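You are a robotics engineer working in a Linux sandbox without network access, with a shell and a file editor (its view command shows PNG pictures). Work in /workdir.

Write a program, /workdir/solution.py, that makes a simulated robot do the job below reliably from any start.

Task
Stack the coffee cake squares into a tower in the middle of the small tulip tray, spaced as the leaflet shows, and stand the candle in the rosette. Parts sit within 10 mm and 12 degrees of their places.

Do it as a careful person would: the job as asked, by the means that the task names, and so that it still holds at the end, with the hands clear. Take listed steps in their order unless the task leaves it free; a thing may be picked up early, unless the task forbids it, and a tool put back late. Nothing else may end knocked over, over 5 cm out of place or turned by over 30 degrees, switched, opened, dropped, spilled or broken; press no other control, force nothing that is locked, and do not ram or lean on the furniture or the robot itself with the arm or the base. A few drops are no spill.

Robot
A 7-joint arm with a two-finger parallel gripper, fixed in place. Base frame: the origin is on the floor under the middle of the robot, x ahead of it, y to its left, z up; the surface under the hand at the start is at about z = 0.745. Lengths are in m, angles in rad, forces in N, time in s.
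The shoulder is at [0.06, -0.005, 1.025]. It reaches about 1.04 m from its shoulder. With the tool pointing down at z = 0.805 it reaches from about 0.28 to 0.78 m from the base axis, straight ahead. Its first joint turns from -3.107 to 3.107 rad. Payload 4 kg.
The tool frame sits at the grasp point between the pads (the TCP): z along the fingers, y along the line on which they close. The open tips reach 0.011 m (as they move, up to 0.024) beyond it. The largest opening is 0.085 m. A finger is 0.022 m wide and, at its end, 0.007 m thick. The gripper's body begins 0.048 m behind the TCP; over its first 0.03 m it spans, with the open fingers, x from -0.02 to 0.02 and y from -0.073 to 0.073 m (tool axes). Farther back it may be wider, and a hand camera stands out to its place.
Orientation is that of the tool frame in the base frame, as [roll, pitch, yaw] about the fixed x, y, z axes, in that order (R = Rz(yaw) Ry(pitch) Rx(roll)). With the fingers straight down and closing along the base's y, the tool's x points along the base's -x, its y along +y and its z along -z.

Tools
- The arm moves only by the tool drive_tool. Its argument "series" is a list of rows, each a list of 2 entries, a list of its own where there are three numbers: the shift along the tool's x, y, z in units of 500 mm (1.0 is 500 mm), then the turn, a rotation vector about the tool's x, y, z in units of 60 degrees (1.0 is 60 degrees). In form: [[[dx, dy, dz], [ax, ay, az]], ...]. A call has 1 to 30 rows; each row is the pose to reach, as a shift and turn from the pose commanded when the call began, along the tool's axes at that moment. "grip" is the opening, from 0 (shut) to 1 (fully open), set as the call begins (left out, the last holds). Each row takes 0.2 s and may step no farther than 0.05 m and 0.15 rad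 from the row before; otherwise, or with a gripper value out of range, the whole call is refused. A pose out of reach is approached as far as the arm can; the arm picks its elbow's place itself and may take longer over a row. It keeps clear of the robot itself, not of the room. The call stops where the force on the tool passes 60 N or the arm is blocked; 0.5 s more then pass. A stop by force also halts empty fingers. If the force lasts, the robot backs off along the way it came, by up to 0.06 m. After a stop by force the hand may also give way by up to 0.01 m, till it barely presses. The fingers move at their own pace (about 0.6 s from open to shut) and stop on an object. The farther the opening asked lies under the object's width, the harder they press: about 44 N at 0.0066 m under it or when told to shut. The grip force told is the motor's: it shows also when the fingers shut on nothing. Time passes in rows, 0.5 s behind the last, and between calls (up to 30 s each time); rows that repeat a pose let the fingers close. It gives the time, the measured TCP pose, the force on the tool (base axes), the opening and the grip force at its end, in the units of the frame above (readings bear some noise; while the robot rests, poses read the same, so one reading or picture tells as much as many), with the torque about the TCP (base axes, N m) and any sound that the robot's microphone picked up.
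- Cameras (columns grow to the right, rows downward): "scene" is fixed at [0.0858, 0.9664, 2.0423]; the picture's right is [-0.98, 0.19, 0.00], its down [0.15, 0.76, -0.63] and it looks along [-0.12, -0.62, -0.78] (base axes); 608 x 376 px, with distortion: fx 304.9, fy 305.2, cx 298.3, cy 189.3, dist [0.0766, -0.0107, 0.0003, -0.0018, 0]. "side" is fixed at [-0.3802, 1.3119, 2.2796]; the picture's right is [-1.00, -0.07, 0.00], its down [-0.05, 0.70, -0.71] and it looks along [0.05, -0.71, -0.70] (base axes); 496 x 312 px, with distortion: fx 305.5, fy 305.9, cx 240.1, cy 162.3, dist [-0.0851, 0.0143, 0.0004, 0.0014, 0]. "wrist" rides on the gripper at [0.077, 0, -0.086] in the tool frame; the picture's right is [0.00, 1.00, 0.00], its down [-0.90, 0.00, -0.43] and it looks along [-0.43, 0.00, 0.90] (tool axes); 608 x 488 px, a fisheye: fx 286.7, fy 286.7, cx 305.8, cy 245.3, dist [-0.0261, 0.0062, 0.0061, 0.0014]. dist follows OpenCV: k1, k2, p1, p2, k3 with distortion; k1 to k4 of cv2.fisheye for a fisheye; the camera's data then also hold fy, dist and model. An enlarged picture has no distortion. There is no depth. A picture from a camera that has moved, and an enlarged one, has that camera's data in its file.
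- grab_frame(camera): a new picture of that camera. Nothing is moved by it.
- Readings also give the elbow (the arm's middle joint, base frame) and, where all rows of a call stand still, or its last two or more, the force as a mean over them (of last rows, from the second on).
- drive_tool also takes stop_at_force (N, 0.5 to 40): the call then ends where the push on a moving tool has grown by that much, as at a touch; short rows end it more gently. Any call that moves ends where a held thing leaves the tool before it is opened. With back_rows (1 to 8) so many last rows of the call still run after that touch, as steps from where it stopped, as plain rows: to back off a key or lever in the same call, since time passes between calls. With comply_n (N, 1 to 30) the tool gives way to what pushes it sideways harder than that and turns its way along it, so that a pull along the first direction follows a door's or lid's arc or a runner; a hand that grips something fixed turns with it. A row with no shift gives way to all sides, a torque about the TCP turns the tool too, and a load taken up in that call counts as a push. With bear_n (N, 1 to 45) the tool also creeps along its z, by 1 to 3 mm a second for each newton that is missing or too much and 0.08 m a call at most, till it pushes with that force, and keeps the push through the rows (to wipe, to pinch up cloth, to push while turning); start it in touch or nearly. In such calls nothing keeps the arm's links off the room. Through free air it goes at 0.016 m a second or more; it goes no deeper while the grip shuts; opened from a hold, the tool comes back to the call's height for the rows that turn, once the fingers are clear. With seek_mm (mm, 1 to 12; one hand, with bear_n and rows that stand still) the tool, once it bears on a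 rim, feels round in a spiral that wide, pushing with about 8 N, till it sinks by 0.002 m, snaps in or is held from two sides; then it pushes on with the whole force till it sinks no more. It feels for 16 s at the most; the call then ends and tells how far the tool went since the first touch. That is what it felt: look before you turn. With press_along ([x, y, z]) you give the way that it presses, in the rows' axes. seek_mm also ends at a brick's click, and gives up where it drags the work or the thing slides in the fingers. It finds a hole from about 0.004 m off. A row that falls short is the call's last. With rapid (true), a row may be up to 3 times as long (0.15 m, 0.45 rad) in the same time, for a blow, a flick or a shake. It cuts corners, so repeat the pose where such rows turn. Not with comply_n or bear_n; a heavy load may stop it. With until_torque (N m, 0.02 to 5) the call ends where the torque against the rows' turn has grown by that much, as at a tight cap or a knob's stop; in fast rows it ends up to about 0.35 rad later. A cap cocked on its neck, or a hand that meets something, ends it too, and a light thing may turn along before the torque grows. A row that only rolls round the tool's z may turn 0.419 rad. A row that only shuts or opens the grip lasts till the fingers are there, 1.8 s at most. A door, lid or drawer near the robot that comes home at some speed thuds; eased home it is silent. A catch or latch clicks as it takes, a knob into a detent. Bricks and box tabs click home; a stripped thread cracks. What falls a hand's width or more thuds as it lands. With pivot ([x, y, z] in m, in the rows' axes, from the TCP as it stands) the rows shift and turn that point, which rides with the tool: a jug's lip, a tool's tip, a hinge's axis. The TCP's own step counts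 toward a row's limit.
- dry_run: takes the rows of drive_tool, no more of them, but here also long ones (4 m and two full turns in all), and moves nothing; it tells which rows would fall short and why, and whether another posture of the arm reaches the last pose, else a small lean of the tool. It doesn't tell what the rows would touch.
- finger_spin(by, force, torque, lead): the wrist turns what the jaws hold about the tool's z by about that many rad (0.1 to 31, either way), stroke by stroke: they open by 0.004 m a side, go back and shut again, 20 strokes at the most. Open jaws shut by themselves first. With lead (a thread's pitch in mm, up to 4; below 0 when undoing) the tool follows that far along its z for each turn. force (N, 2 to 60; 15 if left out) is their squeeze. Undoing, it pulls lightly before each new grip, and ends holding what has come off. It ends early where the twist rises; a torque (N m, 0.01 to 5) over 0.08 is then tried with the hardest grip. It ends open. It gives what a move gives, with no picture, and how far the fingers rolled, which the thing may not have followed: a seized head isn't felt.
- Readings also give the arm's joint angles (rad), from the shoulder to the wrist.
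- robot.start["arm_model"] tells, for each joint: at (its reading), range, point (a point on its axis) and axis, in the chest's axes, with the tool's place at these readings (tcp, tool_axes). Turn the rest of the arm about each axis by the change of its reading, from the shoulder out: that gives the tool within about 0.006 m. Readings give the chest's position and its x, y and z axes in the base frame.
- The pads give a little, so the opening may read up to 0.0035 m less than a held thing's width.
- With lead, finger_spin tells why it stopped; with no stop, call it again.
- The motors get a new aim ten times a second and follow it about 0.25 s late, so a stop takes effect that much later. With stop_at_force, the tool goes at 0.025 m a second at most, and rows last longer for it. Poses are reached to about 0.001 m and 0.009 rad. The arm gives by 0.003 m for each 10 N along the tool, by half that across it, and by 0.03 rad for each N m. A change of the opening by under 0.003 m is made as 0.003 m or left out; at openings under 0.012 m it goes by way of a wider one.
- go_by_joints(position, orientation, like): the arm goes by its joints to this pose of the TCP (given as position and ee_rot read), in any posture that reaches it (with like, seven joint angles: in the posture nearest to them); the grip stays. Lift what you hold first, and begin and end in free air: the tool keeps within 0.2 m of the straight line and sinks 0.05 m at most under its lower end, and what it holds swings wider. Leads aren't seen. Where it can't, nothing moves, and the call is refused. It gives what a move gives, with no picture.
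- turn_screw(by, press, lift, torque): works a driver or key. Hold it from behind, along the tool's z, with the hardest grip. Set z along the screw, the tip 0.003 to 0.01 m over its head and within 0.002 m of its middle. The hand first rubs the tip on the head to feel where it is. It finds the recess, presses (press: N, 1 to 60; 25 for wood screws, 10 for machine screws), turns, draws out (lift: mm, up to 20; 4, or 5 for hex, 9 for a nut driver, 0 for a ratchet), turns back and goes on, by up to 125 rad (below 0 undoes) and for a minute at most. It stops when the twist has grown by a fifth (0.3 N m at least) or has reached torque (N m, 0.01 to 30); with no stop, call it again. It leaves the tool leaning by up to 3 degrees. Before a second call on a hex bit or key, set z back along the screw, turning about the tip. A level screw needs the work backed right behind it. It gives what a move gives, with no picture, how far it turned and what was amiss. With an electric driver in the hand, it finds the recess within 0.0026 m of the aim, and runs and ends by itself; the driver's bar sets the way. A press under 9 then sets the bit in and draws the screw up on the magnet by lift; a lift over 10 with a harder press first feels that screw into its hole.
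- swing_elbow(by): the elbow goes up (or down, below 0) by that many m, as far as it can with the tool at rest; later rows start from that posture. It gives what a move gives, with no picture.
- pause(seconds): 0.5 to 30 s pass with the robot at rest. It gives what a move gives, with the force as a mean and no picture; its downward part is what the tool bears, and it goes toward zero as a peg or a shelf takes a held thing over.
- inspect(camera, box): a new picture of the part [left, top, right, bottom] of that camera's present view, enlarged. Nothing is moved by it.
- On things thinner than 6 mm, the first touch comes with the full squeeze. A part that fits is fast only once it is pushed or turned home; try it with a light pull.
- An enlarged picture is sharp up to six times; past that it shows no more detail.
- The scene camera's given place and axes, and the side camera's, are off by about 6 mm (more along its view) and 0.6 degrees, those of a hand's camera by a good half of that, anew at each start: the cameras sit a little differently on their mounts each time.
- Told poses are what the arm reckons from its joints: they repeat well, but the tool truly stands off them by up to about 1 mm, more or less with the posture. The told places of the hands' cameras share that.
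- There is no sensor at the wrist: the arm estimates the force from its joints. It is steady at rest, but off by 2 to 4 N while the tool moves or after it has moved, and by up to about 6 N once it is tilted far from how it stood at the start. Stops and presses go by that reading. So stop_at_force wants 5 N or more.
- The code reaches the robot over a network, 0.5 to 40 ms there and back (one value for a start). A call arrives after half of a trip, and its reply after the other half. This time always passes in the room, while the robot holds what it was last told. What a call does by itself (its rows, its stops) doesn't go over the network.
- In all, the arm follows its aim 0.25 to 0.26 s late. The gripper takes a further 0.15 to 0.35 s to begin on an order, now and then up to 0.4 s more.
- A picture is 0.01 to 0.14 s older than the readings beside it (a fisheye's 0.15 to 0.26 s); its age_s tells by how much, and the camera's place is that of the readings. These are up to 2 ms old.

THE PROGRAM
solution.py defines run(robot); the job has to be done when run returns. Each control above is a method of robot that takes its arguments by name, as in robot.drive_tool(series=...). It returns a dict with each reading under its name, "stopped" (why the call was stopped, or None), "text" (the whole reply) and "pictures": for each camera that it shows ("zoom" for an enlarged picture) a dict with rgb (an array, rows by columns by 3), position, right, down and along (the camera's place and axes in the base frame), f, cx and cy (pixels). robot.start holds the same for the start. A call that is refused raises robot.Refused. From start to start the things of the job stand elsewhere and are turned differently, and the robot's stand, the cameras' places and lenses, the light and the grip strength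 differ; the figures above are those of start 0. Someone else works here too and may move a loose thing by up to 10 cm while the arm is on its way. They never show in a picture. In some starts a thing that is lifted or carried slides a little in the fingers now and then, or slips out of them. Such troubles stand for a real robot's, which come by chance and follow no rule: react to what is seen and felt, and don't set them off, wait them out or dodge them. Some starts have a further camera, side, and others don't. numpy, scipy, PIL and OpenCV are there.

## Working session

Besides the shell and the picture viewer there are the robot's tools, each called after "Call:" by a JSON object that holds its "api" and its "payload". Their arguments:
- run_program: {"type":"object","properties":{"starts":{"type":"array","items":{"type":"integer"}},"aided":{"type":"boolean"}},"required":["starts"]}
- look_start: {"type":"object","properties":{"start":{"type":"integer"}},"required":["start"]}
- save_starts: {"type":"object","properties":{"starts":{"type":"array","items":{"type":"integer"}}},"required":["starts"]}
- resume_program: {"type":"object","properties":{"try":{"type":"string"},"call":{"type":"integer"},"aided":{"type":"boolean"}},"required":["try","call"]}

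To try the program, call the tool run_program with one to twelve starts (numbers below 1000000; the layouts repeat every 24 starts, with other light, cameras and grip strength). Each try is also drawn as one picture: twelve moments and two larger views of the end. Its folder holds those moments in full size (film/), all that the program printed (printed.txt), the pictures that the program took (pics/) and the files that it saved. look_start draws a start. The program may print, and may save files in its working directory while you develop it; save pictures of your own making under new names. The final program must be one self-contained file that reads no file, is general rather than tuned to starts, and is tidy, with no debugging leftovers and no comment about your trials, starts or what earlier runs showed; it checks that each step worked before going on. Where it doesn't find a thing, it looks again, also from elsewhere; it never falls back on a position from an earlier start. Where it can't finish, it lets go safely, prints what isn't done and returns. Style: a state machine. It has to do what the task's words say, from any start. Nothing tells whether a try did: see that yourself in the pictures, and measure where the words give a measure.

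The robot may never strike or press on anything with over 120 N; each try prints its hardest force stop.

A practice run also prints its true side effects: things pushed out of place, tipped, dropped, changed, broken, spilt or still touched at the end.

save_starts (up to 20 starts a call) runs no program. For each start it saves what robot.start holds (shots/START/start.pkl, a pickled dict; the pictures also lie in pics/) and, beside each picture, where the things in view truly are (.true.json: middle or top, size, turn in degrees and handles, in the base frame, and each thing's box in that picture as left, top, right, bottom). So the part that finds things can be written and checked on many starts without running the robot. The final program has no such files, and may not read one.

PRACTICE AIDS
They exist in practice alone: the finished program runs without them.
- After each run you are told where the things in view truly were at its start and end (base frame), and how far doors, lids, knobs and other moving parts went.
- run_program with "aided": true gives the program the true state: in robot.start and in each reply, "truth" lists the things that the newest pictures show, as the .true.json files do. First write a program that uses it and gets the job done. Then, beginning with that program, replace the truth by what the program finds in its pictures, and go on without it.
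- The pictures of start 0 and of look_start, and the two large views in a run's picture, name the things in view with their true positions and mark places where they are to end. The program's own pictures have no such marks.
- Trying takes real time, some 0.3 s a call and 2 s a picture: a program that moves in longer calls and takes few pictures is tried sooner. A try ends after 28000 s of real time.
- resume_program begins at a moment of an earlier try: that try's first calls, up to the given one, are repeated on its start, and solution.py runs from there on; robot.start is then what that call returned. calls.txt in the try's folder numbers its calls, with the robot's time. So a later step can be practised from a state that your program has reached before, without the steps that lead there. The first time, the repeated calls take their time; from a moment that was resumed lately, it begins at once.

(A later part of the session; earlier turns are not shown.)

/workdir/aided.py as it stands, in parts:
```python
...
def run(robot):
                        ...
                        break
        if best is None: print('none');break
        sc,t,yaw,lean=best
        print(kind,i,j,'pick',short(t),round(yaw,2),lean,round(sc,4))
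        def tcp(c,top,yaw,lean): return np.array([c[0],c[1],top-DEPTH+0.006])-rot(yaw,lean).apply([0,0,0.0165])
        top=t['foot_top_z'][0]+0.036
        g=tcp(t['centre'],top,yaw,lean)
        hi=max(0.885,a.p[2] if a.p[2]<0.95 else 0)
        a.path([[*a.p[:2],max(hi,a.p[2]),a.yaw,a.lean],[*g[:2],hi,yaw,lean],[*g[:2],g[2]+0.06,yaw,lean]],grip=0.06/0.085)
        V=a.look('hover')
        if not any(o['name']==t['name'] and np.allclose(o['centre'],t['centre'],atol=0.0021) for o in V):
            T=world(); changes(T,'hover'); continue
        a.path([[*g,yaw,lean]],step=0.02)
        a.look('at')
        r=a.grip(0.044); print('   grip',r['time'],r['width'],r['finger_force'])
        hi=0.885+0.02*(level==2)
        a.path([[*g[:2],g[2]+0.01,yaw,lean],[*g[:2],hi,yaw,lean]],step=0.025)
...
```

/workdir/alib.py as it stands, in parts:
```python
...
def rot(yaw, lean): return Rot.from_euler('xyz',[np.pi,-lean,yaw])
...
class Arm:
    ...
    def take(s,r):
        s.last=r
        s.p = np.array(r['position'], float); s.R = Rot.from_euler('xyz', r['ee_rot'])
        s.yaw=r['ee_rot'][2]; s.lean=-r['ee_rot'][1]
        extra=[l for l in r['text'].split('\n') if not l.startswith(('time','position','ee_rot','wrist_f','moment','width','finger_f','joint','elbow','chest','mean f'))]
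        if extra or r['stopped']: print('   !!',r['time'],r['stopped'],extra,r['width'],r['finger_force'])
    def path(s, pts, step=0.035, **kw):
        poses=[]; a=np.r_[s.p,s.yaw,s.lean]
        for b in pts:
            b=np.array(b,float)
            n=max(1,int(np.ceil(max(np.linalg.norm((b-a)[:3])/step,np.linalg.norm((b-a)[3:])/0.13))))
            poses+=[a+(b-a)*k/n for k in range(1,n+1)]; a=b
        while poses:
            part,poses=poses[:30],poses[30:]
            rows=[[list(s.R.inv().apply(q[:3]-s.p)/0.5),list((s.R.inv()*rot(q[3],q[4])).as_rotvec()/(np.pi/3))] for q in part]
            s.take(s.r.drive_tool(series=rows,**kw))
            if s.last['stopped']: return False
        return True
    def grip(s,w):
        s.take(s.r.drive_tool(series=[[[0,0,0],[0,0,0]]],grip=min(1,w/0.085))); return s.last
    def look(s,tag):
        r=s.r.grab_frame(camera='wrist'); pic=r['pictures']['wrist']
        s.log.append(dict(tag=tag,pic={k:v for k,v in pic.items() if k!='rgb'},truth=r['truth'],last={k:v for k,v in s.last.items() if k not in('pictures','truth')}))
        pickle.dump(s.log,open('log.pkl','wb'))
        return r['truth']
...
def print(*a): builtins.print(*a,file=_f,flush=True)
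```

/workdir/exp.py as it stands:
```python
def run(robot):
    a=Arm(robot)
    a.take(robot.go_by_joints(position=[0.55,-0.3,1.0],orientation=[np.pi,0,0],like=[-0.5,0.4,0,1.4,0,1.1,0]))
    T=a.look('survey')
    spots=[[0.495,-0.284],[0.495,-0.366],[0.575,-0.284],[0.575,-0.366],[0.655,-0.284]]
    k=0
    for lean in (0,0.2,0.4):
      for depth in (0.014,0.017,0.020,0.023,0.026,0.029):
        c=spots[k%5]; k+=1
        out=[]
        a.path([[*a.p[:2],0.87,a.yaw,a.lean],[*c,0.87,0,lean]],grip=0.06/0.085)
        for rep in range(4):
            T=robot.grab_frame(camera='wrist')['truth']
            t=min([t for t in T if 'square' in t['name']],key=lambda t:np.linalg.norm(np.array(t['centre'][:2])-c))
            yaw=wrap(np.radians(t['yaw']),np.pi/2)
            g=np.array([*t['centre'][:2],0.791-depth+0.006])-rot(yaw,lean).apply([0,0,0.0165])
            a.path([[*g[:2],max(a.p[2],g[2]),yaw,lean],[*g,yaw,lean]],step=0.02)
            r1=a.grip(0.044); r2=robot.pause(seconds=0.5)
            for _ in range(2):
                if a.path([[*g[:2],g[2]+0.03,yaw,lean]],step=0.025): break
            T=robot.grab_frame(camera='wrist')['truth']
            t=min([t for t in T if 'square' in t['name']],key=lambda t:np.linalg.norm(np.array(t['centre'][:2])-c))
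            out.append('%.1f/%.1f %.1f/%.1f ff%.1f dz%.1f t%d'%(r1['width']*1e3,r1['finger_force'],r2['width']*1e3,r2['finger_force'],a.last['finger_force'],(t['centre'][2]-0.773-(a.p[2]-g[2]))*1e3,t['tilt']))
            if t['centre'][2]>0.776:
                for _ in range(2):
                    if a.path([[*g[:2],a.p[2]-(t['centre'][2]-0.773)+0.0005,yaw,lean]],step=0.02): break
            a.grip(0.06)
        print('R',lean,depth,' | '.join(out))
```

```bash
cd /workdir; sed -e "s/stopped in \(row [0-9]*\): the held thing left the tool; the commanded pose is now the measured one/LEFT \1/g" runs/012_start0/out.txt | cut -c1-170 | sed -n '1,75p'; python3 - <<'E'
import pickle
E
```

```text
R 0 0.014 44.9/2.3 44.9/2.6 ff1.9 dz-0.8 t1 | 43.9/2.7 43.9/2.0 ff2.0 dz-0.8 t0 | 44.4/2.6 44.4/2.2 ff1.7 dz-0.3 t0 | 43.2/3.6 43.2/2.4 ff3.3 dz-1.3 t1
R 0 0.017 44.4/2.3 44.4/2.3 ff1.9 dz-0.1 t1 | 43.9/3.1 43.9/2.4 ff2.3 dz-1.1 t0 | 44.4/1.4 44.4/2.0 ff1.8 dz-0.4 t0 | 44.9/1.4 44.9/2.3 ff1.9 dz-0.5 t0
R 0 0.02 43.9/2.9 43.9/2.2 ff2.6 dz-1.1 t0 | 44.4/1.8 44.4/2.2 ff2.1 dz-0.3 t1 | 43.9/2.7 43.9/2.5 ff2.2 dz-0.5 t0 | 43.9/2.3 43.9/2.7 ff2.0 dz-0.5 t0
   !! 96.6 LEFT row 2 ['LEFT row 2'] 0.0444 1.6
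   !! 117.9 LEFT row 2 ['LEFT row 2'] 0.0437 2.4
R 0 0.023 44.4/1.8 44.4/1.9 ff2.6 dz0.7 t0 | 43.7/4.4 43.7/4.5 ff2.8 dz13.3 t0 | 44.9/2.1 44.9/1.9 ff1.9 dz0.0 t0 | 43.7/3.1 43.7/2.7 ff2.6 dz-0.5 t0
   !! 125.0 LEFT row 1 ['LEFT row 1'] 0.0439 2.3
R 0 0.026 43.9/2.3 43.9/2.1 ff2.2 dz1.5 t0 | 44.4/1.9 44.4/2.0 ff2.0 dz-0.7 t0 | 43.2/3.5 43.7/3.2 ff2.7 dz-0.4 t1 | 44.9/1.5 44.9/2.0 ff1.6 dz-0.6 t0
   !! 156.7 LEFT row 2 ['LEFT row 2'] 0.0439 2.9
   !! 165.7 LEFT row 2 ['LEFT row 2'] 0.0444 1.6
   !! 172.7 LEFT row 1 ['LEFT row 1'] 0.0421 4.1
R 0 0.029 43.9/3.3 43.9/2.6 ff2.4 dz0.4 t0 | 46.0/10.8 46.0/11.1 ff1.9 dz7.6 t0 | 42.1/4.1 42.3/4.5 ff3.8 dz6.9 t0 | 44.4/1.9 44.4/2.5 ff2.0 dz-0.4 t0
R 0.2 0.014 43.2/3.5 43.2/2.8 ff3.4 dz-0.5 t0 | 44.4/1.3 44.9/1.7 ff1.8 dz-0.2 t0 | 43.9/2.5 43.9/2.7 ff2.0 dz-1.5 t0 | 44.4/2.3 44.4/2.4 ff2.1 dz-0.7 t0
R 0.2 0.017 43.2/4.4 43.2/3.1 ff3.1 dz-0.5 t1 | 44.9/2.2 44.9/2.1 ff1.9 dz0.2 t1 | 43.9/2.6 43.9/2.9 ff2.4 dz-1.0 t1 | 44.4/2.8 44.4/2.4 ff1.8 dz-0.5 t0
   !! 249.9 LEFT row 2 ['LEFT row 2'] 0.0449 1.6
   !! 259.7 LEFT row 3 ['LEFT row 3'] 0.0449 1.7
   !! 261.2 stopped in row 3: the force on the tool passed its limit at 65 N (the readings are from after the stop); the commanded pose is now the measured one ['stops so
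   !! 262.9 None ['stops so far: 1, the hardest at 65 N'] 0.0605 0.0
   !! 263.8 None ['stops so far: 1, the hardest at 65 N'] 0.0605 0.1
   !! 265.1 None ['stops so far: 1, the hardest at 65 N'] 0.0432 1.5
   !! 267.3 None ['stops so far: 1, the hardest at 65 N'] 0.0432 1.4
   !! 268.2 None ['stops so far: 1, the hardest at 65 N'] 0.0432 1.9
   !! 269.3 None ['stops so far: 1, the hardest at 65 N'] 0.06 0.0
   !! 270.3 None ['stops so far: 1, the hardest at 65 N'] 0.06 0.2
   !! 271.4 None ['stops so far: 1, the hardest at 65 N'] 0.0444 0.7
   !! 273.3 None ['stops so far: 1, the hardest at 65 N'] 0.0444 0.8
   !! 274.4 None ['stops so far: 1, the hardest at 65 N'] 0.0444 1.0
   !! 275.5 None ['stops so far: 1, the hardest at 65 N'] 0.0605 0.1
R 0.2 0.02 44.9/1.9 44.9/2.5 ff1.7 dz-0.4 t0 | 44.9/2.0 44.9/1.4 ff1.6 dz14.1 t0 | 43.2/1.5 43.2/1.3 ff1.4 dz0.8 t0 | 44.4/0.7 44.4/0.6 ff0.8 dz-0.8 t0
   !! 277.4 None ['stops so far: 1, the hardest at 65 N'] 0.0605 0.0
   !! 278.9 None ['stops so far: 1, the hardest at 65 N'] 0.0605 0.1
   !! 280.2 None ['stops so far: 1, the hardest at 65 N'] 0.0432 2.8
   !! 282.2 None ['stops so far: 1, the hardest at 65 N'] 0.0437 2.7
   !! 283.9 None ['stops so far: 1, the hardest at 65 N'] 0.0437 2.4
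   !! 285.0 None ['stops so far: 1, the hardest at 65 N'] 0.0605 0.0
   !! 285.9 None ['stops so far: 1, the hardest at 65 N'] 0.0605 0.0
   !! 287.7 None ['stops so far: 1, the hardest at 65 N'] 0.0432 4.0
   !! 289.7 None ['stops so far: 1, the hardest at 65 N'] 0.0428 3.3
   !! 290.6 None ['stops so far: 1, the hardest at 65 N'] 0.0428 3.3
   !! 291.7 None ['stops so far: 1, the hardest at 65 N'] 0.0596 0.0
   !! 292.6 None ['stops so far: 1, the hardest at 65 N'] 0.0596 0.0
   !! 293.7 None ['stops so far: 1, the hardest at 65 N'] 0.0444 2.3
   !! 295.6 None ['stops so far: 1, the hardest at 65 N'] 0.0444 2.1
   !! 297.3 None ['stops so far: 1, the hardest at 65 N'] 0.0444 2.1
   !! 298.4 None ['stops so far: 1, the hardest at 65 N'] 0.0605 0.0
   !! 299.4 None ['stops so far: 1, the hardest at 65 N'] 0.0605 0.2
   !! 300.5 None ['stops so far: 1, the hardest at 65 N'] 0.0449 1.8
   !! 302.5 None ['stops so far: 1, the hardest at 65 N'] 0.0449 1.4
   !! 303.4 None ['stops so far: 1, the hardest at 65 N'] 0.0449 1.9
   !! 304.6 None ['stops so far: 1, the hardest at 65 N'] 0.0607 0.2
R 0.2 0.023 43.2/2.8 43.7/2.9 ff2.7 dz-0.5 t1 | 43.2/4.0 43.2/4.2 ff3.3 dz-0.7 t0 | 44.4/2.3 44.4/2.4 ff2.1 dz0.3 t0 | 44.9/1.8 44.9/1.7 ff1.4 dz-0.3 t0
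   !! 306.7 None ['stops so far: 1, the hardest at 65 N'] 0.0607 0.1
   !! 308.4 None ['stops so far: 1, the hardest at 65 N'] 0.0607 0.1
   !! 309.7 None ['stops so far: 1, the hardest at 65 N'] 0.0439 2.4
   !! 311.8 None ['stops so far: 1, the hardest at 65 N'] 0.0439 2.4
   !! 312.7 None ['stops so far: 1, the hardest at 65 N'] 0.0439 2.2
   !! 313.8 None ['stops so far: 1, the hardest at 65 N'] 0.06 0.1
   !! 314.7 None ['stops so far: 1, the hardest at 65 N'] 0.06 0.0
   !! 316.6 None ['stops so far: 1, the hardest at 65 N'] 0.0444 2.5
   !! 318.5 None ['stops so far: 1, the hardest at 65 N'] 0.0444 1.5
   !! 319.4 None ['stops so far: 1, the hardest at 65 N'] 0.0444 2.2
   !! 320.5 None ['stops so far: 1, the hardest at 65 N'] 0.0605 0.0
   !! 321.5 None ['stops so far: 1, the hardest at 65 N'] 0.0605 0.1
   !! 322.6 None ['stops so far: 1, the hardest at 65 N'] 0.0428 2.7
   !! 324.5 None ['stops so far: 1, the hardest at 65 N'] 0.0428 3.3
   !! 325.7 LEFT row 2 ['stops so far: 1, the hardest at 65 N', 'LEFT row 2'] 0.0428 3.5
   !! 326.6 None ['stops so far: 1, the hardest at 65 N'] 0.0444 9.7
   !! 329.1 None ['stops so far: 1, the hardest at 65 N'] 0.0596 0.0
   !! 330.1 None ['stops so far: 1, the hardest at 65 N'] 0.0605 3.4
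   !! 331.8 None ['stops so far: 1, the hardest at 65 N'] 0.0453 8.2
   !! 333.7 None ['stops so far: 1, the hardest at 65 N'] 0.0439 2.4
   !! 334.6 None ['stops so far: 1, the hardest at 65 N'] 0.0439 2.6
   !! 335.7 None ['stops so far: 1, the hardest at 65 N'] 0.0607 0.0
R 0.2 0.026 43.9/2.4 43.9/2.5 ff2.4 dz-0.9 t1 | 44.4/2.5 44.4/2.7 ff1.5 dz-0.4 t0 | 42.8/2.7 43.2/3.4 ff3.3 dz-0.9 t0 | 45.3/8.2 45.3/8.6 ff2.4 dz8.8 t0
   !! 337.4 None ['stops so far: 1, the hardest at 65 N'] 0.0607 0.1
```

```bash
cd /workdir; sed -e "s/stopped in \(row [0-9]*\): the held thing left the tool; the commanded pose is now the measured one/LEFT \1/g" runs/012_start0/out.txt | grep -v "LEFT row [12]" | cut -c1-250 | grep '!!' | awk '{$2="";print}' | cut -c1-200| sort | uniq -c | sort -rn | head -20
```

```text
     21 !!  None ['stops so far: 1, the hardest at 65 N'] 0.0605 0.0
     18 !!  None ['stops so far: 1, the hardest at 65 N'] 0.0605 0.1
     11 !!  None ['stops so far: 1, the hardest at 65 N'] 0.06 0.0
      9 !!  None ['stops so far: 1, the hardest at 65 N'] 0.0596 0.0
      8 !!  None ['stops so far: 1, the hardest at 65 N'] 0.0439 2.2
      7 !!  None ['stops so far: 1, the hardest at 65 N'] 0.06 0.1
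      6 !!  None ['stops so far: 1, the hardest at 65 N'] 0.0596 0.1
      6 !!  None ['stops so far: 1, the hardest at 65 N'] 0.0444 2.0
      4 !!  None ['stops so far: 1, the hardest at 65 N'] 0.0607 0.1
      4 !!  None ['stops so far: 1, the hardest at 65 N'] 0.0444 2.3
      4 !!  None ['stops so far: 1, the hardest at 65 N'] 0.0444 1.8
      3 !!  None ['stops so far: 1, the hardest at 65 N'] 0.0605 0.2
      3 !!  None ['stops so far: 1, the hardest at 65 N'] 0.0449 1.9
      3 !!  None ['stops so far: 1, the hardest at 65 N'] 0.0444 0.7
      3 !!  None ['stops so far: 1, the hardest at 65 N'] 0.0439 2.5
      3 !!  None ['stops so far: 1, the hardest at 65 N'] 0.0439 2.4
      3 !!  None ['stops so far: 1, the hardest at 65 N'] 0.0439 2.3
      3 !!  None ['stops so far: 1, the hardest at 65 N'] 0.0432 2.0
      3 !!  None ['stops so far: 1, the hardest at 65 N'] 0.0428 3.3
      2 !!  None ['stops so far: 1, the hardest at 65 N'] 0.0607 2.4
```

```bash
cd /workdir; python3 - <<'E'
s=open('alib.py').read()
s=s.replace("if s.last['stopped']: return False","if s.last['stopped']:\n                p=s.p.copy(); s.take(s.r.pause(seconds=0.5)); p1=s.p.copy(); s.take(s.r.pause(seconds=0.5)); print('   settle',np.round((p1-p)*1e3,1),np.round((s.p-p)*1e3,1)); return False")
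s=s.replace("'chest','mean f'","'chest','mean f','stops so','stopped in'").replace("r['stopped'],extra","(r['stopped'] or '')[:40],extra")
open('alib.py','w').write(s)
s=open('exp.py').read()
s=s.replace("for lean in (0,0.2,0.4):","for lean in (0,0.1):").replace("(0.014,0.017,0.020,0.023,0.026,0.029)","(0.014,0.017,0.020,0.024,0.028)").replace("range(4)","range(5)").replace("g[2]+0.03","g[2]+0.06").replace("for _ in range(2)","for _ in range(3)")
s=s.replace("            a.grip(0.06)\n","            a.grip(0.06)\n            if t['centre'][2]<=0.776: a.path([[*g[:2],g[2]+0.05,yaw,lean]])\n")
s=s.replace("[0.575,-0.366],[0.655,-0.284]]","[0.575,-0.366],[0.655,-0.284]]; spots=[[0.495,-0.284],[0.495,0.164],[0.575,-0.284],[0.495,0.246],[0.655,-0.284]]")
s=s.replace("c=spots[k%5]","c=spots[(k+2*(k//5))%5]")
open('exp.py','w').write(s)
E
cat alib.py exp.py > solution.py
```

```text
(no output)
```

Call:
{"api": "run_program", "payload": {"starts": [12,15], "aided": true}}

```text
start 12: the program ran to its end; ended at 447 s after 453 calls; force stops 8, the hardest at 92 N; side effects: none; picture: runs/013_start12/film.png
truly, at the start (base frame, m): small tulip tray middle [0.595, -0.063, 0.761], turned -89.0 degrees; chocolate-topped cake square middle [0.646, -0.286, 0.773], turned -88.0 degrees; white-iced cake square middle [0.489, -0.4, 0.773], turned 162.0 degrees; white-iced cake square middle [0.655, 0.164, 0.773], turned -91.0 degrees; white-iced cake square middle [0.486, -0.287, 0.773], turned -83.0 degrees; chocolate-topped cake square middle [0.566, -0.368, 0.773], turned -84.0 degrees; chocolate-topped cake square middle [0.726, -0.285, 0.773], turned -85.0 degrees; white-iced cake square middle [0.495, 0.164, 0.773], turned -91.0 degrees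; chocolate-topped cake square middle [0.571, 0.256, 0.773], turned -73.0 degrees; chocolate-topped cake square middle [0.646, -0.368, 0.773], turned -87.0 degrees; coffee-iced cake square middle [0.593, 0.153, 0.773], turned -90.0 degrees; coffee-iced cake square middle [0.495, 0.246, 0.773], turned -89.0 degrees; coffee-iced cake square middle [0.735, 0.246, 0.773], turned -93.0 degrees; coffee-iced cake square middle [0.566, -0.286, 0.773], turned -84.0 degrees; rosette cake square middle [0.655, 0.246, 0.78], turned -96.0 degrees; birthday candle middle [0.726, -0.367, 0.798], turned -90.0 degrees
truly, at the end (base frame, m): small tulip tray middle [0.595, -0.063, 0.761], turned -89.0 degrees; chocolate-topped cake square middle [0.645, -0.281, 0.773], turned -88.0 degrees; white-iced cake square middle [0.489, -0.4, 0.773], turned 162.0 degrees; white-iced cake square middle [0.655, 0.164, 0.773], turned -91.0 degrees; white-iced cake square middle [0.492, -0.301, 0.773], turned -82.0 degrees; chocolate-topped cake square middle [0.567, -0.37, 0.773], turned -84.0 degrees; chocolate-topped cake square middle [0.726, -0.285, 0.773], turned -85.0 degrees; white-iced cake square middle [0.492, 0.167, 0.773], turned -90.0 degrees; chocolate-topped cake square middle [0.571, 0.255, 0.773], turned -73.0 degrees; chocolate-topped cake square middle [0.646, -0.368, 0.773], turned -87.0 degrees; coffee-iced cake square middle [0.593, 0.152, 0.773], turned -89.0 degrees; coffee-iced cake square middle [0.506, 0.258, 0.773], turned -89.0 degrees; coffee-iced cake square middle [0.735, 0.246, 0.773], turned -93.0 degrees; coffee-iced cake square middle [0.57, -0.285, 0.773], turned -84.0 degrees; rosette cake square middle [0.655, 0.246, 0.78], turned -96.0 degrees; long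 cake board middle [0.615, 0.204, 0.75], turned -90.0 degrees

start 15: the program ran to its end; ended at 455 s after 478 calls; force stops 12, the hardest at 85 N; side effects: none; picture: runs/013_start15/film.png
truly, at the start (base frame, m): small tulip tray middle [0.541, -0.084, 0.761], turned 6.0 degrees; chocolate-topped cake square middle [0.655, -0.284, 0.773], turned -88.0 degrees; white-iced cake square middle [0.495, -0.366, 0.773], turned -94.0 degrees; white-iced cake square middle [0.648, 0.165, 0.773], turned -93.0 degrees; white-iced cake square middle [0.495, -0.284, 0.773], turned -83.0 degrees; chocolate-topped cake square middle [0.561, -0.367, 0.773], turned -178.0 degrees; chocolate-topped cake square middle [0.735, -0.284, 0.773], turned -85.0 degrees; white-iced cake square middle [0.489, 0.17, 0.773], turned -93.0 degrees; chocolate-topped cake square middle [0.571, 0.249, 0.773], turned -92.0 degrees; chocolate-topped cake square middle [0.655, -0.366, 0.773], turned -88.0 degrees; coffee-iced cake square middle [0.568, 0.167, 0.773], turned -98.0 degrees; coffee-iced cake square middle [0.491, 0.252, 0.773], turned -91.0 degrees; coffee-iced cake square middle [0.731, 0.244, 0.773], turned -95.0 degrees; coffee-iced cake square middle [0.575, -0.284, 0.773], turned -85.0 degrees; rosette cake square middle [0.651, 0.247, 0.78], turned -98.0 degrees; birthday candle middle [0.735, -0.366, 0.798], turned -90.0 degrees
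truly, at the end (base frame, m): small tulip tray middle [0.541, -0.084, 0.761], turned 6.0 degrees; chocolate-topped cake square middle [0.664, -0.293, 0.773], turned -88.0 degrees; white-iced cake square middle [0.496, -0.366, 0.773], turned -94.0 degrees; white-iced cake square middle [0.648, 0.165, 0.773], turned -93.0 degrees; white-iced cake square middle [0.496, -0.283, 0.773], turned -83.0 degrees; chocolate-topped cake square middle [0.562, -0.367, 0.773], turned -178.0 degrees; chocolate-topped cake square middle [0.736, -0.284, 0.773], turned -85.0 degrees; white-iced cake square middle [0.492, 0.177, 0.773], turned -93.0 degrees; chocolate-topped cake square middle [0.571, 0.249, 0.773], turned -92.0 degrees; chocolate-topped cake square middle [0.656, -0.366, 0.773], turned -88.0 degrees; coffee-iced cake square middle [0.569, 0.167, 0.773], turned -98.0 degrees; coffee-iced cake square middle [0.493, 0.262, 0.773], turned -91.0 degrees; coffee-iced cake square middle [0.731, 0.244, 0.773], turned -95.0 degrees; coffee-iced cake square middle [0.575, -0.288, 0.773], turned -86.0 degrees; rosette cake square middle [0.651, 0.247, 0.78], turned -98.0 degrees; birthday candle middle [0.736, -0.366, 0.798], turned -90.0 degrees
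```

```bash
cd /workdir; for d in $(ls -d runs/* | tail -2); do grep ^R $d/out.txt; grep settle $d/out.txt | head -12; done
```

```text
R 0 0.014 46.4/2.6 46.4/2.4 ff0.0 dz-55.0 t0 | 44.4/1.7 44.4/2.5 ff1.8 dz1.1 t0 | 46.4/5.3 44.9/2.0 ff2.0 dz-0.2 t0 | 44.9/2.0 44.9/1.8 ff2.4 dz-0.2 t1 | 44.4/2.6 44.4/2.0 ff1.9 dz-0.2 t0
R 0 0.017 44.4/2.7 44.4/2.1 ff2.6 dz-0.4 t0 | 44.4/2.2 44.4/2.3 ff2.1 dz-0.6 t0 | 45.2/2.3 45.2/2.0 ff1.7 dz-1.3 t0 | 44.9/2.5 44.9/1.8 ff1.6 dz-0.1 t1 | 44.9/2.7 44.9/2.1 ff1.5 dz0.1 t0
R 0 0.02 44.9/2.2 44.9/2.1 ff2.2 dz-1.0 t0 | 44.4/2.6 44.4/2.3 ff2.9 dz-0.0 t0 | 45.2/2.1 45.2/2.3 ff1.7 dz-0.6 t0 | 45.2/1.8 45.2/1.9 ff1.8 dz-0.8 t0 | 44.9/2.3 44.9/1.9 ff2.0 dz-0.1 t1
R 0 0.024 44.9/2.5 44.9/2.0 ff1.9 dz-0.2 t0 | 44.9/2.5 44.9/1.3 ff1.7 dz-0.0 t0 | 45.6/2.7 47.3/0.0 ff0.1 dz-60.2 t0 | 45.2/1.8 45.2/1.7 ff1.5 dz-0.7 t0 | 45.2/2.4 45.2/1.5 ff0.7 dz-0.1 t1
R 0 0.028 45.2/2.1 45.2/1.7 ff1.4 dz-1.1 t1 | 45.2/2.3 44.9/1.7 ff2.2 dz-1.0 t0 | 44.9/2.3 44.9/1.9 ff2.0 dz-0.4 t1 | 40.8/12.7 44.9/5.1 ff0.0 dz-60.0 t0 | 44.9/1.4 44.9/2.0 ff1.5 dz0.6 t1
R 0.1 0.014 44.9/2.0 44.9/2.1 ff2.1 dz-1.1 t1 | 44.9/1.9 44.9/1.7 ff1.8 dz-0.1 t0 | 44.4/2.9 44.4/2.0 ff2.1 dz-6.8 t0 | 45.2/1.8 45.2/2.2 ff1.6 dz-0.8 t1 | 44.9/1.5 44.9/2.0 ff1.3 dz0.5 t0
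R 0.1 0.017 44.9/2.2 44.9/1.6 ff2.0 dz-0.2 t0 | 44.9/1.9 44.9/2.0 ff1.9 dz-0.8 t0 | 44.9/1.9 44.9/1.7 ff2.1 dz-1.4 t1 | 43.5/15.3 45.6/1.9 ff0.1 dz-60.0 t0 | 46.1/3.0 44.9/1.8 ff1.9 dz0.7 t0
R 0.1 0.02 44.4/2.5 44.4/2.4 ff2.3 dz-0.6 t0 | 45.2/1.8 45.2/1.8 ff1.0 dz-0.4 t0 | 44.9/2.1 44.9/2.1 ff1.4 dz0.3 t0 | 44.9/2.1 44.9/2.0 ff1.7 dz-0.5 t1 | 44.4/2.5 44.4/2.4 ff3.1 dz-0.8 t0
R 0.1 0.024 45.2/1.5 45.2/1.3 ff1.5 dz-0.9 t0 | 44.9/2.3 44.9/1.6 ff1.5 dz-0.4 t0 | 44.9/2.0 44.9/1.8 ff1.8 dz0.5 t1 | 44.9/2.6 44.9/1.7 ff1.3 dz-0.4 t0 | 44.9/2.1 44.9/2.3 ff2.2 dz-1.1 t0
R 0.1 0.028 44.9/2.3 44.9/2.7 ff1.6 dz-1.2 t0 | 44.4/2.7 44.4/2.5 ff2.1 dz-0.4 t0 | 45.2/1.7 45.2/1.7 ff2.7 dz-0.4 t1 | 44.9/2.6 44.4/2.5 ff1.9 dz-0.5 t0 | 43.5/7.8 45.2/4.8 ff0.0 dz-60.0 t0
   settle [-0.1  0.   0. ] [-0.1  0.   0. ]
   settle [-0.2  0.   0.1] [-0.3  0.   0.1]
   settle [-0.2  0.1  0.1] [-0.2  0.   0.1]
   settle [-0.1  0.  -0.1] [-0.1 -0.1 -0.1]
   settle [-0.1  0.2  0.1] [-0.1  0.2  0.1]
   settle [-0.2  0.1  0. ] [-0.5  0.5  0. ]
   settle [ 0.   0.  -0.1] [ 0.   0.  -0.1]
   settle [-0.1 -0.2  0.1] [-0.1 -0.2  0.1]
   settle [-0.1 -0.3  0.1] [-0.1 -0.3  0.1]
   settle [0.1 0.  0.1] [0.1 0.  0. ]
   settle [ 0.  -0.1  0. ] [ 0.  -0.1  0. ]
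   settle [-0.1 -0.8  0.2] [-0.1 -0.8  0.1]
R 0 0.014 44.9/1.8 44.9/1.8 ff1.4 dz-0.2 t0 | 44.4/2.1 44.4/2.5 ff2.2 dz-0.5 t1 | 44.9/1.4 44.9/1.8 ff1.8 dz-0.5 t0 | 44.4/2.1 44.4/1.6 ff7.0 dz-1.4 t0 | 38.9/13.5 44.4/1.8 ff1.6 dz0.5 t0
R 0 0.017 44.9/1.8 44.9/1.7 ff1.2 dz-1.1 t0 | 44.4/2.3 44.4/2.7 ff1.7 dz-1.4 t0 | 44.9/1.7 44.9/1.7 ff1.5 dz-0.2 t0 | 44.4/1.6 44.4/2.5 ff2.0 dz-0.5 t0 | 44.9/1.4 44.9/2.0 ff1.6 dz-1.0 t0
R 0 0.02 44.4/1.9 44.4/2.6 ff1.9 dz0.2 t1 | 46.8/0.1 44.9/1.5 ff1.3 dz-0.1 t0 | 44.4/2.0 44.4/2.2 ff1.6 dz-0.4 t1 | 44.4/2.6 44.4/1.9 ff1.8 dz-0.2 t0 | 43.7/6.2 46.0/1.1 ff0.0 dz-59.9 t0
R 0 0.024 41.5/21.5 45.1/0.9 ff0.6 dz0.6 t0 | 44.4/1.2 44.4/1.0 ff1.0 dz0.3 t1 | 42.4/5.0 42.0/3.0 ff2.6 dz-0.7 t0 | 43.7/1.1 43.7/1.2 ff1.5 dz-1.0 t0 | 44.9/1.4 44.9/1.3 ff0.6 dz-1.3 t0
R 0 0.028 44.4/1.6 44.4/1.8 ff2.0 dz-0.2 t0 | 44.9/1.5 44.9/1.5 ff1.4 dz0.2 t1 | 44.4/1.8 44.4/1.8 ff1.7 dz0.1 t1 | 44.9/1.9 44.9/1.4 ff1.3 dz-1.1 t0 | 44.4/2.0 44.4/1.9 ff2.3 dz1.8 t0
R 0.1 0.014 44.4/2.0 44.4/1.6 ff1.6 dz0.1 t0 | 44.9/1.8 44.9/1.2 ff2.0 dz-1.2 t0 | 43.9/2.2 43.9/1.9 ff1.9 dz0.3 t0 | 44.4/2.2 44.4/1.7 ff1.3 dz-0.4 t0 | 44.9/1.8 44.9/1.3 ff1.7 dz-1.2 t1
R 0.1 0.017 43.9/1.9 43.9/1.8 ff1.4 dz-0.5 t1 | 44.4/0.9 44.4/1.1 ff1.2 dz-0.5 t0 | 43.2/1.7 43.2/1.7 ff1.9 dz-1.3 t0 | 44.4/1.0 44.4/0.7 ff1.0 dz-0.3 t0 | 43.2/3.0 42.8/2.0 ff2.6 dz-1.3 t1
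R 0.1 0.02 43.7/8.8 44.9/2.5 ff1.8 dz0.9 t0 | 43.2/3.5 43.2/2.2 ff2.4 dz-0.7 t0 | 44.9/2.2 44.9/1.4 ff1.8 dz0.7 t0 | 43.7/3.0 43.7/2.7 ff2.2 dz0.0 t0 | 43.2/7.3 45.1/4.1 ff1.6 dz-0.5 t0
R 0.1 0.024 42.8/6.4 42.0/3.5 ff3.0 dz-0.3 t0 | 44.4/1.2 44.4/2.0 ff1.4 dz-0.1 t0 | 43.2/3.1 43.2/2.9 ff1.9 dz-0.7 t0 | 44.4/1.0 44.4/1.3 ff1.8 dz-0.1 t0 | 43.2/2.7 43.2/2.8 ff2.1 dz-0.4 t0
R 0.1 0.028 44.9/2.3 44.9/1.8 ff1.5 dz-0.5 t0 | 43.7/10.7 44.4/1.3 ff1.3 dz0.0 t0 | 44.9/1.8 44.9/0.7 ff1.2 dz-0.1 t0 | 43.7/2.1 43.7/2.2 ff1.4 dz-6.2 t0 | 44.9/1.4 44.9/0.6 ff0.9 dz-0.1 t0
   settle [ 0.1  0.5 -0.6] [-0.2 -0.6 -0.6]
   settle [-0.1 -0.1  0. ] [-0.1 -0.1  0. ]
   settle [-0.1  0.1  0. ] [-0.1  0.   0. ]
   settle [-0.1  0.   0.1] [-0.1  0.   0.1]
   settle [ 0.1  0.  -0.3] [ 0.1  0.  -0.3]
   settle [ 0.   0.1 -0.4] [ 0.   0.1 -0.3]
   settle [0.  0.1 0. ] [0.  0.1 0. ]
   settle [ 0.  -0.2  0.1] [ 0.  -0.2  0.1]
   settle [-0.1 -0.5  0.4] [-0.1 -0.6  0.4]
   settle [-0.1  0.1  0. ] [-0.1  0.1  0. ]
   settle [ 0.3 -0.1 -0.1] [ 0.3 -0.1 -0.1]
   settle [ 0.5  0.2 -0.1] [ 0.5  0.2 -0.1]
```

```bash
cd /workdir; python3 - <<'E'
import pickle,numpy as np
for s,name,near,t0,t1 in ((4,'small',None,0,36),(7,'choco',(0.655,-0.266),20,45),(14,'choco',(0.66,-0.33),45,75)):
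    print('start',s)
    for e in pickle.load(open(f'runs/011_start{s}/log.pkl','rb')):
        t=e['last']['time']
        if t0<=t<=t1:
            c=[x for x in e['truth'] if x['name'].startswith(name)]
            if near and c: c=[min(c,key=lambda x:np.linalg.norm(np.array(x['centre'][:2])-near))]
            print(' ',e['tag'],t,e['last']['position'],[(x['centre'],x['yaw'],x['tilt']) for x in c])
e=pickle.load(open(f'runs/010_start0/log.pkl','rb'))
seen={}
for x in e:
    for t in x['truth']: seen.setdefault(t['name'],t)
for t in seen.values(): print(t)
E
```

```text
start 4
  survey 8.2 [0.5802, -0.0001, 1.0595] [([0.578, -0.061, 0.761], -88.0, 0)]
  survey 11.3 [0.5503, 0.2994, 1.0198] [([0.578, -0.061, 0.761], -88.0, 0)]
  survey 16.2 [0.5497, -0.2989, 1.022] [([0.578, -0.061, 0.761], -88.0, 0)]
  hover 22.2 [0.6552, -0.2843, 0.8541] [([0.578, -0.061, 0.761], -88.0, 0)]
  at 23.6 [0.6544, -0.2839, 0.7939] [([0.578, -0.061, 0.761], -88.0, 0)]
  lifted 27.0 [0.6545, -0.2834, 0.8842] [([0.578, -0.061, 0.761], -88.0, 0)]
  above 29.1 [0.5774, -0.0614, 0.8851] [([0.578, -0.061, 0.761], -88.0, 0)]
  down 31.0 [0.577, -0.0609, 0.7888] [([0.498, -0.051, 0.761], -89.0, 0)]
  placed 34.0 [0.5793, -0.0612, 0.858] [([0.49, -0.05, 0.761], -88.0, 0)]
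start 7
  hover 20.1 [0.6548, -0.1838, 0.8531] [([0.655, -0.266, 0.773], -88.0, 0)]
  at 21.3 [0.6559, -0.1839, 0.794] [([0.655, -0.266, 0.773], -88.0, 0)]
  lifted 23.7 [0.655, -0.1847, 0.8847] [([0.655, -0.266, 0.773], -88.0, 0)]
  above 25.7 [0.5803, 0.041, 0.8848] [([0.655, -0.266, 0.773], -88.0, 0)]
  down 27.7 [0.5806, 0.04, 0.7882] [([0.655, -0.266, 0.773], -88.0, 0)]
  placed 30.1 [0.5793, 0.0402, 0.8587] [([0.655, -0.266, 0.773], -88.0, 0)]
  hover 33.2 [0.6555, -0.2664, 0.8533] [([0.655, -0.266, 0.773], -88.0, 0)]
  at 34.3 [0.6578, -0.264, 0.8009] [([0.669, -0.222, 0.77], -86.0, 0)]
  lifted 37.7 [0.6545, -0.2672, 0.8815] [([0.667, -0.245, 0.773], -87.0, 0)]
  hover 39.0 [0.6663, -0.2448, 0.8538] [([0.667, -0.245, 0.773], -87.0, 0)]
  at 40.3 [0.6672, -0.2449, 0.7934] [([0.667, -0.245, 0.773], -87.0, 0)]
  lifted 42.9 [0.6668, -0.2453, 0.8849] [([0.666, -0.245, 0.864], -87.0, 0)]
start 14
  placed 46.6 [0.6428, 0.0041, 0.8593] [([0.655, -0.366, 0.773], -88.0, 0)]
  hover 49.4 [0.5762, 0.2462, 0.8529] [([0.655, -0.366, 0.773], -88.0, 0)]
  at 50.5 [0.5743, 0.2456, 0.7937] [([0.655, -0.366, 0.773], -88.0, 0)]
  lifted 54.4 [0.5751, 0.2461, 0.8855] [([0.655, -0.366, 0.773], -88.0, 0)]
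  above 57.5 [0.6418, -0.1244, 0.8856] [([0.655, -0.366, 0.773], -88.0, 0)]
  down 59.4 [0.6437, -0.1239, 0.7878] [([0.655, -0.366, 0.773], -88.0, 0)]
  placed 61.8 [0.6441, -0.1237, 0.8583] [([0.655, -0.366, 0.773], -88.0, 0)]
  hover 64.3 [0.6528, -0.3664, 0.8535] [([0.661, -0.316, 0.773], -89.0, 0)]
  hover 65.9 [0.6617, -0.3093, 0.8532] [([0.665, -0.283, 0.773], -89.0, 0)]
  hover 67.8 [0.6658, -0.2843, 0.8542] [([0.665, -0.283, 0.773], -89.0, 0)]
  at 69.2 [0.6643, -0.2828, 0.7925] [([0.665, -0.283, 0.773], -89.0, 0)]
  lifted 71.8 [0.6651, -0.2828, 0.8852] [([0.666, -0.283, 0.865], -89.0, 1)]
  above 74.4 [0.5159, 0.005, 0.8867] [([0.735, -0.284, 0.773], -85.0, 0)]
{'name': 'small tulip tray', 'centre': [0.587, -0.058, 0.761], 'size': [0.333, 0.224, 0.033], 'yaw': -89.0, 'tilt': 0, 'foot_top_z': [0.745, 0.778], 'handles': [[0.584, 0.103, 0.771], [0.589, -0.218, 0.771]]}
{'name': 'chocolate-topped cake square', 'centre': [0.655, -0.284, 0.773], 'size': [0.048, 0.048, 0.036], 'yaw': -88.0, 'tilt': 0, 'foot_top_z': [0.755, 0.791]}
{'name': 'white-iced cake square', 'centre': [0.495, -0.366, 0.773], 'size': [0.048, 0.048, 0.036], 'yaw': -94.0, 'tilt': 0, 'foot_top_z': [0.755, 0.791]}
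{'name': 'coffee-iced cake square', 'centre': [0.575, 0.164, 0.773], 'size': [0.048, 0.048, 0.036], 'yaw': -96.0, 'tilt': 0, 'foot_top_z': [0.755, 0.791]}
{'name': 'rosette cake square', 'centre': [0.655, 0.246, 0.78], 'size': [0.048, 0.048, 0.05], 'yaw': -96.0, 'tilt': 0, 'foot_top_z': [0.755, 0.805]}
{'name': 'birthday candle', 'centre': [0.735, -0.366, 0.798], 'size': [0.014, 0.014, 0.079], 'yaw': -90.0, 'tilt': 0, 'foot_top_z': [0.758, 0.837]}
{'name': 'long cake board', 'centre': [0.615, 0.205, 0.75], 'size': [0.15, 0.325, 0.01], 'yaw': -90.0, 'tilt': 0, 'foot_top_z': [0.745, 0.755]}
{'name': 'cake leaflet', 'centre': [0.88, -0.06, 0.878], 'size': [0.42, 0.193, 0.265], 'yaw': -90.0, 'tilt': 0, 'foot_top_z': [0.745, 1.01]}
{'name': 'candle board', 'centre': [0.615, -0.325, 0.759], 'size': [0.15, 0.325, 0.028], 'yaw': -90.0, 'tilt': 0, 'foot_top_z': [0.745, 0.773]}
{'name': 'red-checked towel', 'centre': [0.72, 0.386, 0.771], 'corners': [[0.588, 0.354, 0.754], [0.774, 0.311, 0.752], [0.825, 0.378, 0.759], [0.653, 0.468, 0.76]], 'top_z': 0.816, 'own_corners': [[0.705, 0.366, 0.746], [0.823, 0.349, 0.752], [0.696, 0.343, 0.794], [0.588, 0.354, 0.754]], 'lies_open': 0.16}
```

```bash
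cd /workdir; python3 - <<'E'
import cv2,json,numpy as np
from scipy.spatial.transform import Rotation as Rot
cam=np.array([0.0858,0.9664,2.0423])
P=np.array([0.5,0.6,1.25]); v=cam-P; v/=np.linalg.norm(v)
z=np.array([0.6,0.8,-0.4]); z-=v*(z@v); z/=np.linalg.norm(z); v=-v
R=Rot.from_matrix(np.c_[v,np.cross(z,v),z]); R2=R*Rot.from_euler('z',-np.pi/2)
out=[]
for f,RR,ax in(('007',R,1),('010',R2,0)):
    j=json.load(open(f'runs/009_start0/pics/{f}_zoom.json')); im=cv2.imread(f'runs/009_start0/pics/{f}_zoom.png')
    a,b=np.meshgrid(np.arange(-120,120,1/3.5)*1e-3,np.arange(-170,50,1/3.5)*1e-3)
    L=np.zeros(a.shape+(3,)); L[...,ax]=a; L[...,2]=b
    W=L@RR.as_matrix().T+P-cam
    u=j['cx']+j['f']*(W@j['right'])/(W@j['along']); w=j['cy']+j['f']*(W@j['down'])/(W@j['along'])
    o=cv2.remap((255*(im/255.)**0.6).astype(np.uint8),u.astype('f4'),w.astype('f4'),cv2.INTER_CUBIC)
    for k in range(0,240,20): cv2.line(o,(int(k*3.5),0),(int(k*3.5),800),(255,200,0),1); cv2.putText(o,str(k-120),(int(k*3.5)+2,12),0,0.45,(0,0,255),1)
    for k in range(10,220,20): cv2.line(o,(0,int(k*3.5)),(900,int(k*3.5)),(255,200,0),1); cv2.putText(o,str(k-170),(2,int(k*3.5)-2),0,0.45,(0,0,255),1)
    out.append(o)
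cv2.imwrite('v/a.png',np.hstack(out))
E
cat > exp.py <<'E'
def run(robot):
    a=Arm(robot)
    a.take(robot.go_by_joints(position=[0.55,0,1.08],orientation=[np.pi,-0.3,0],like=[0,0.4,0,1.4,0,1.1,0]))
    T=a.look('over')
    c=np.array([t for t in T if 'tray' in t['name']][0]['centre'])
    def station(cam,yaw,lean,tag):
        p=np.array(cam)-rot(yaw,lean).apply([0.077,0,-0.086]); q=[*p,yaw,lean]
        a.path([q,q],step=0.045); a.look(tag)
    station([c[0],c[1]+0.02,1.03],np.pi/2,0.1,'cal')
    station([c[0]+0.05,c[1],1.0],0,-0.1,'cal')
    station([c[0],c[1]-0.02,1.03],-np.pi/2,0.1,'cal')
    station([c[0]-0.14,c[1],1.07],0,0.65,'cal')
    for dy,xs in((-0.33,(0.42,0.74)),(0.0,(0.74,)),(0.33,(0.74,0.42))):
        for x in xs:
            station([x,c[1]+dy,1.06],0,0.6 if x<0.5 else 0.1,'survey')
E
cat alib.py exp.py > solution.py
```

```text
(no output)
```

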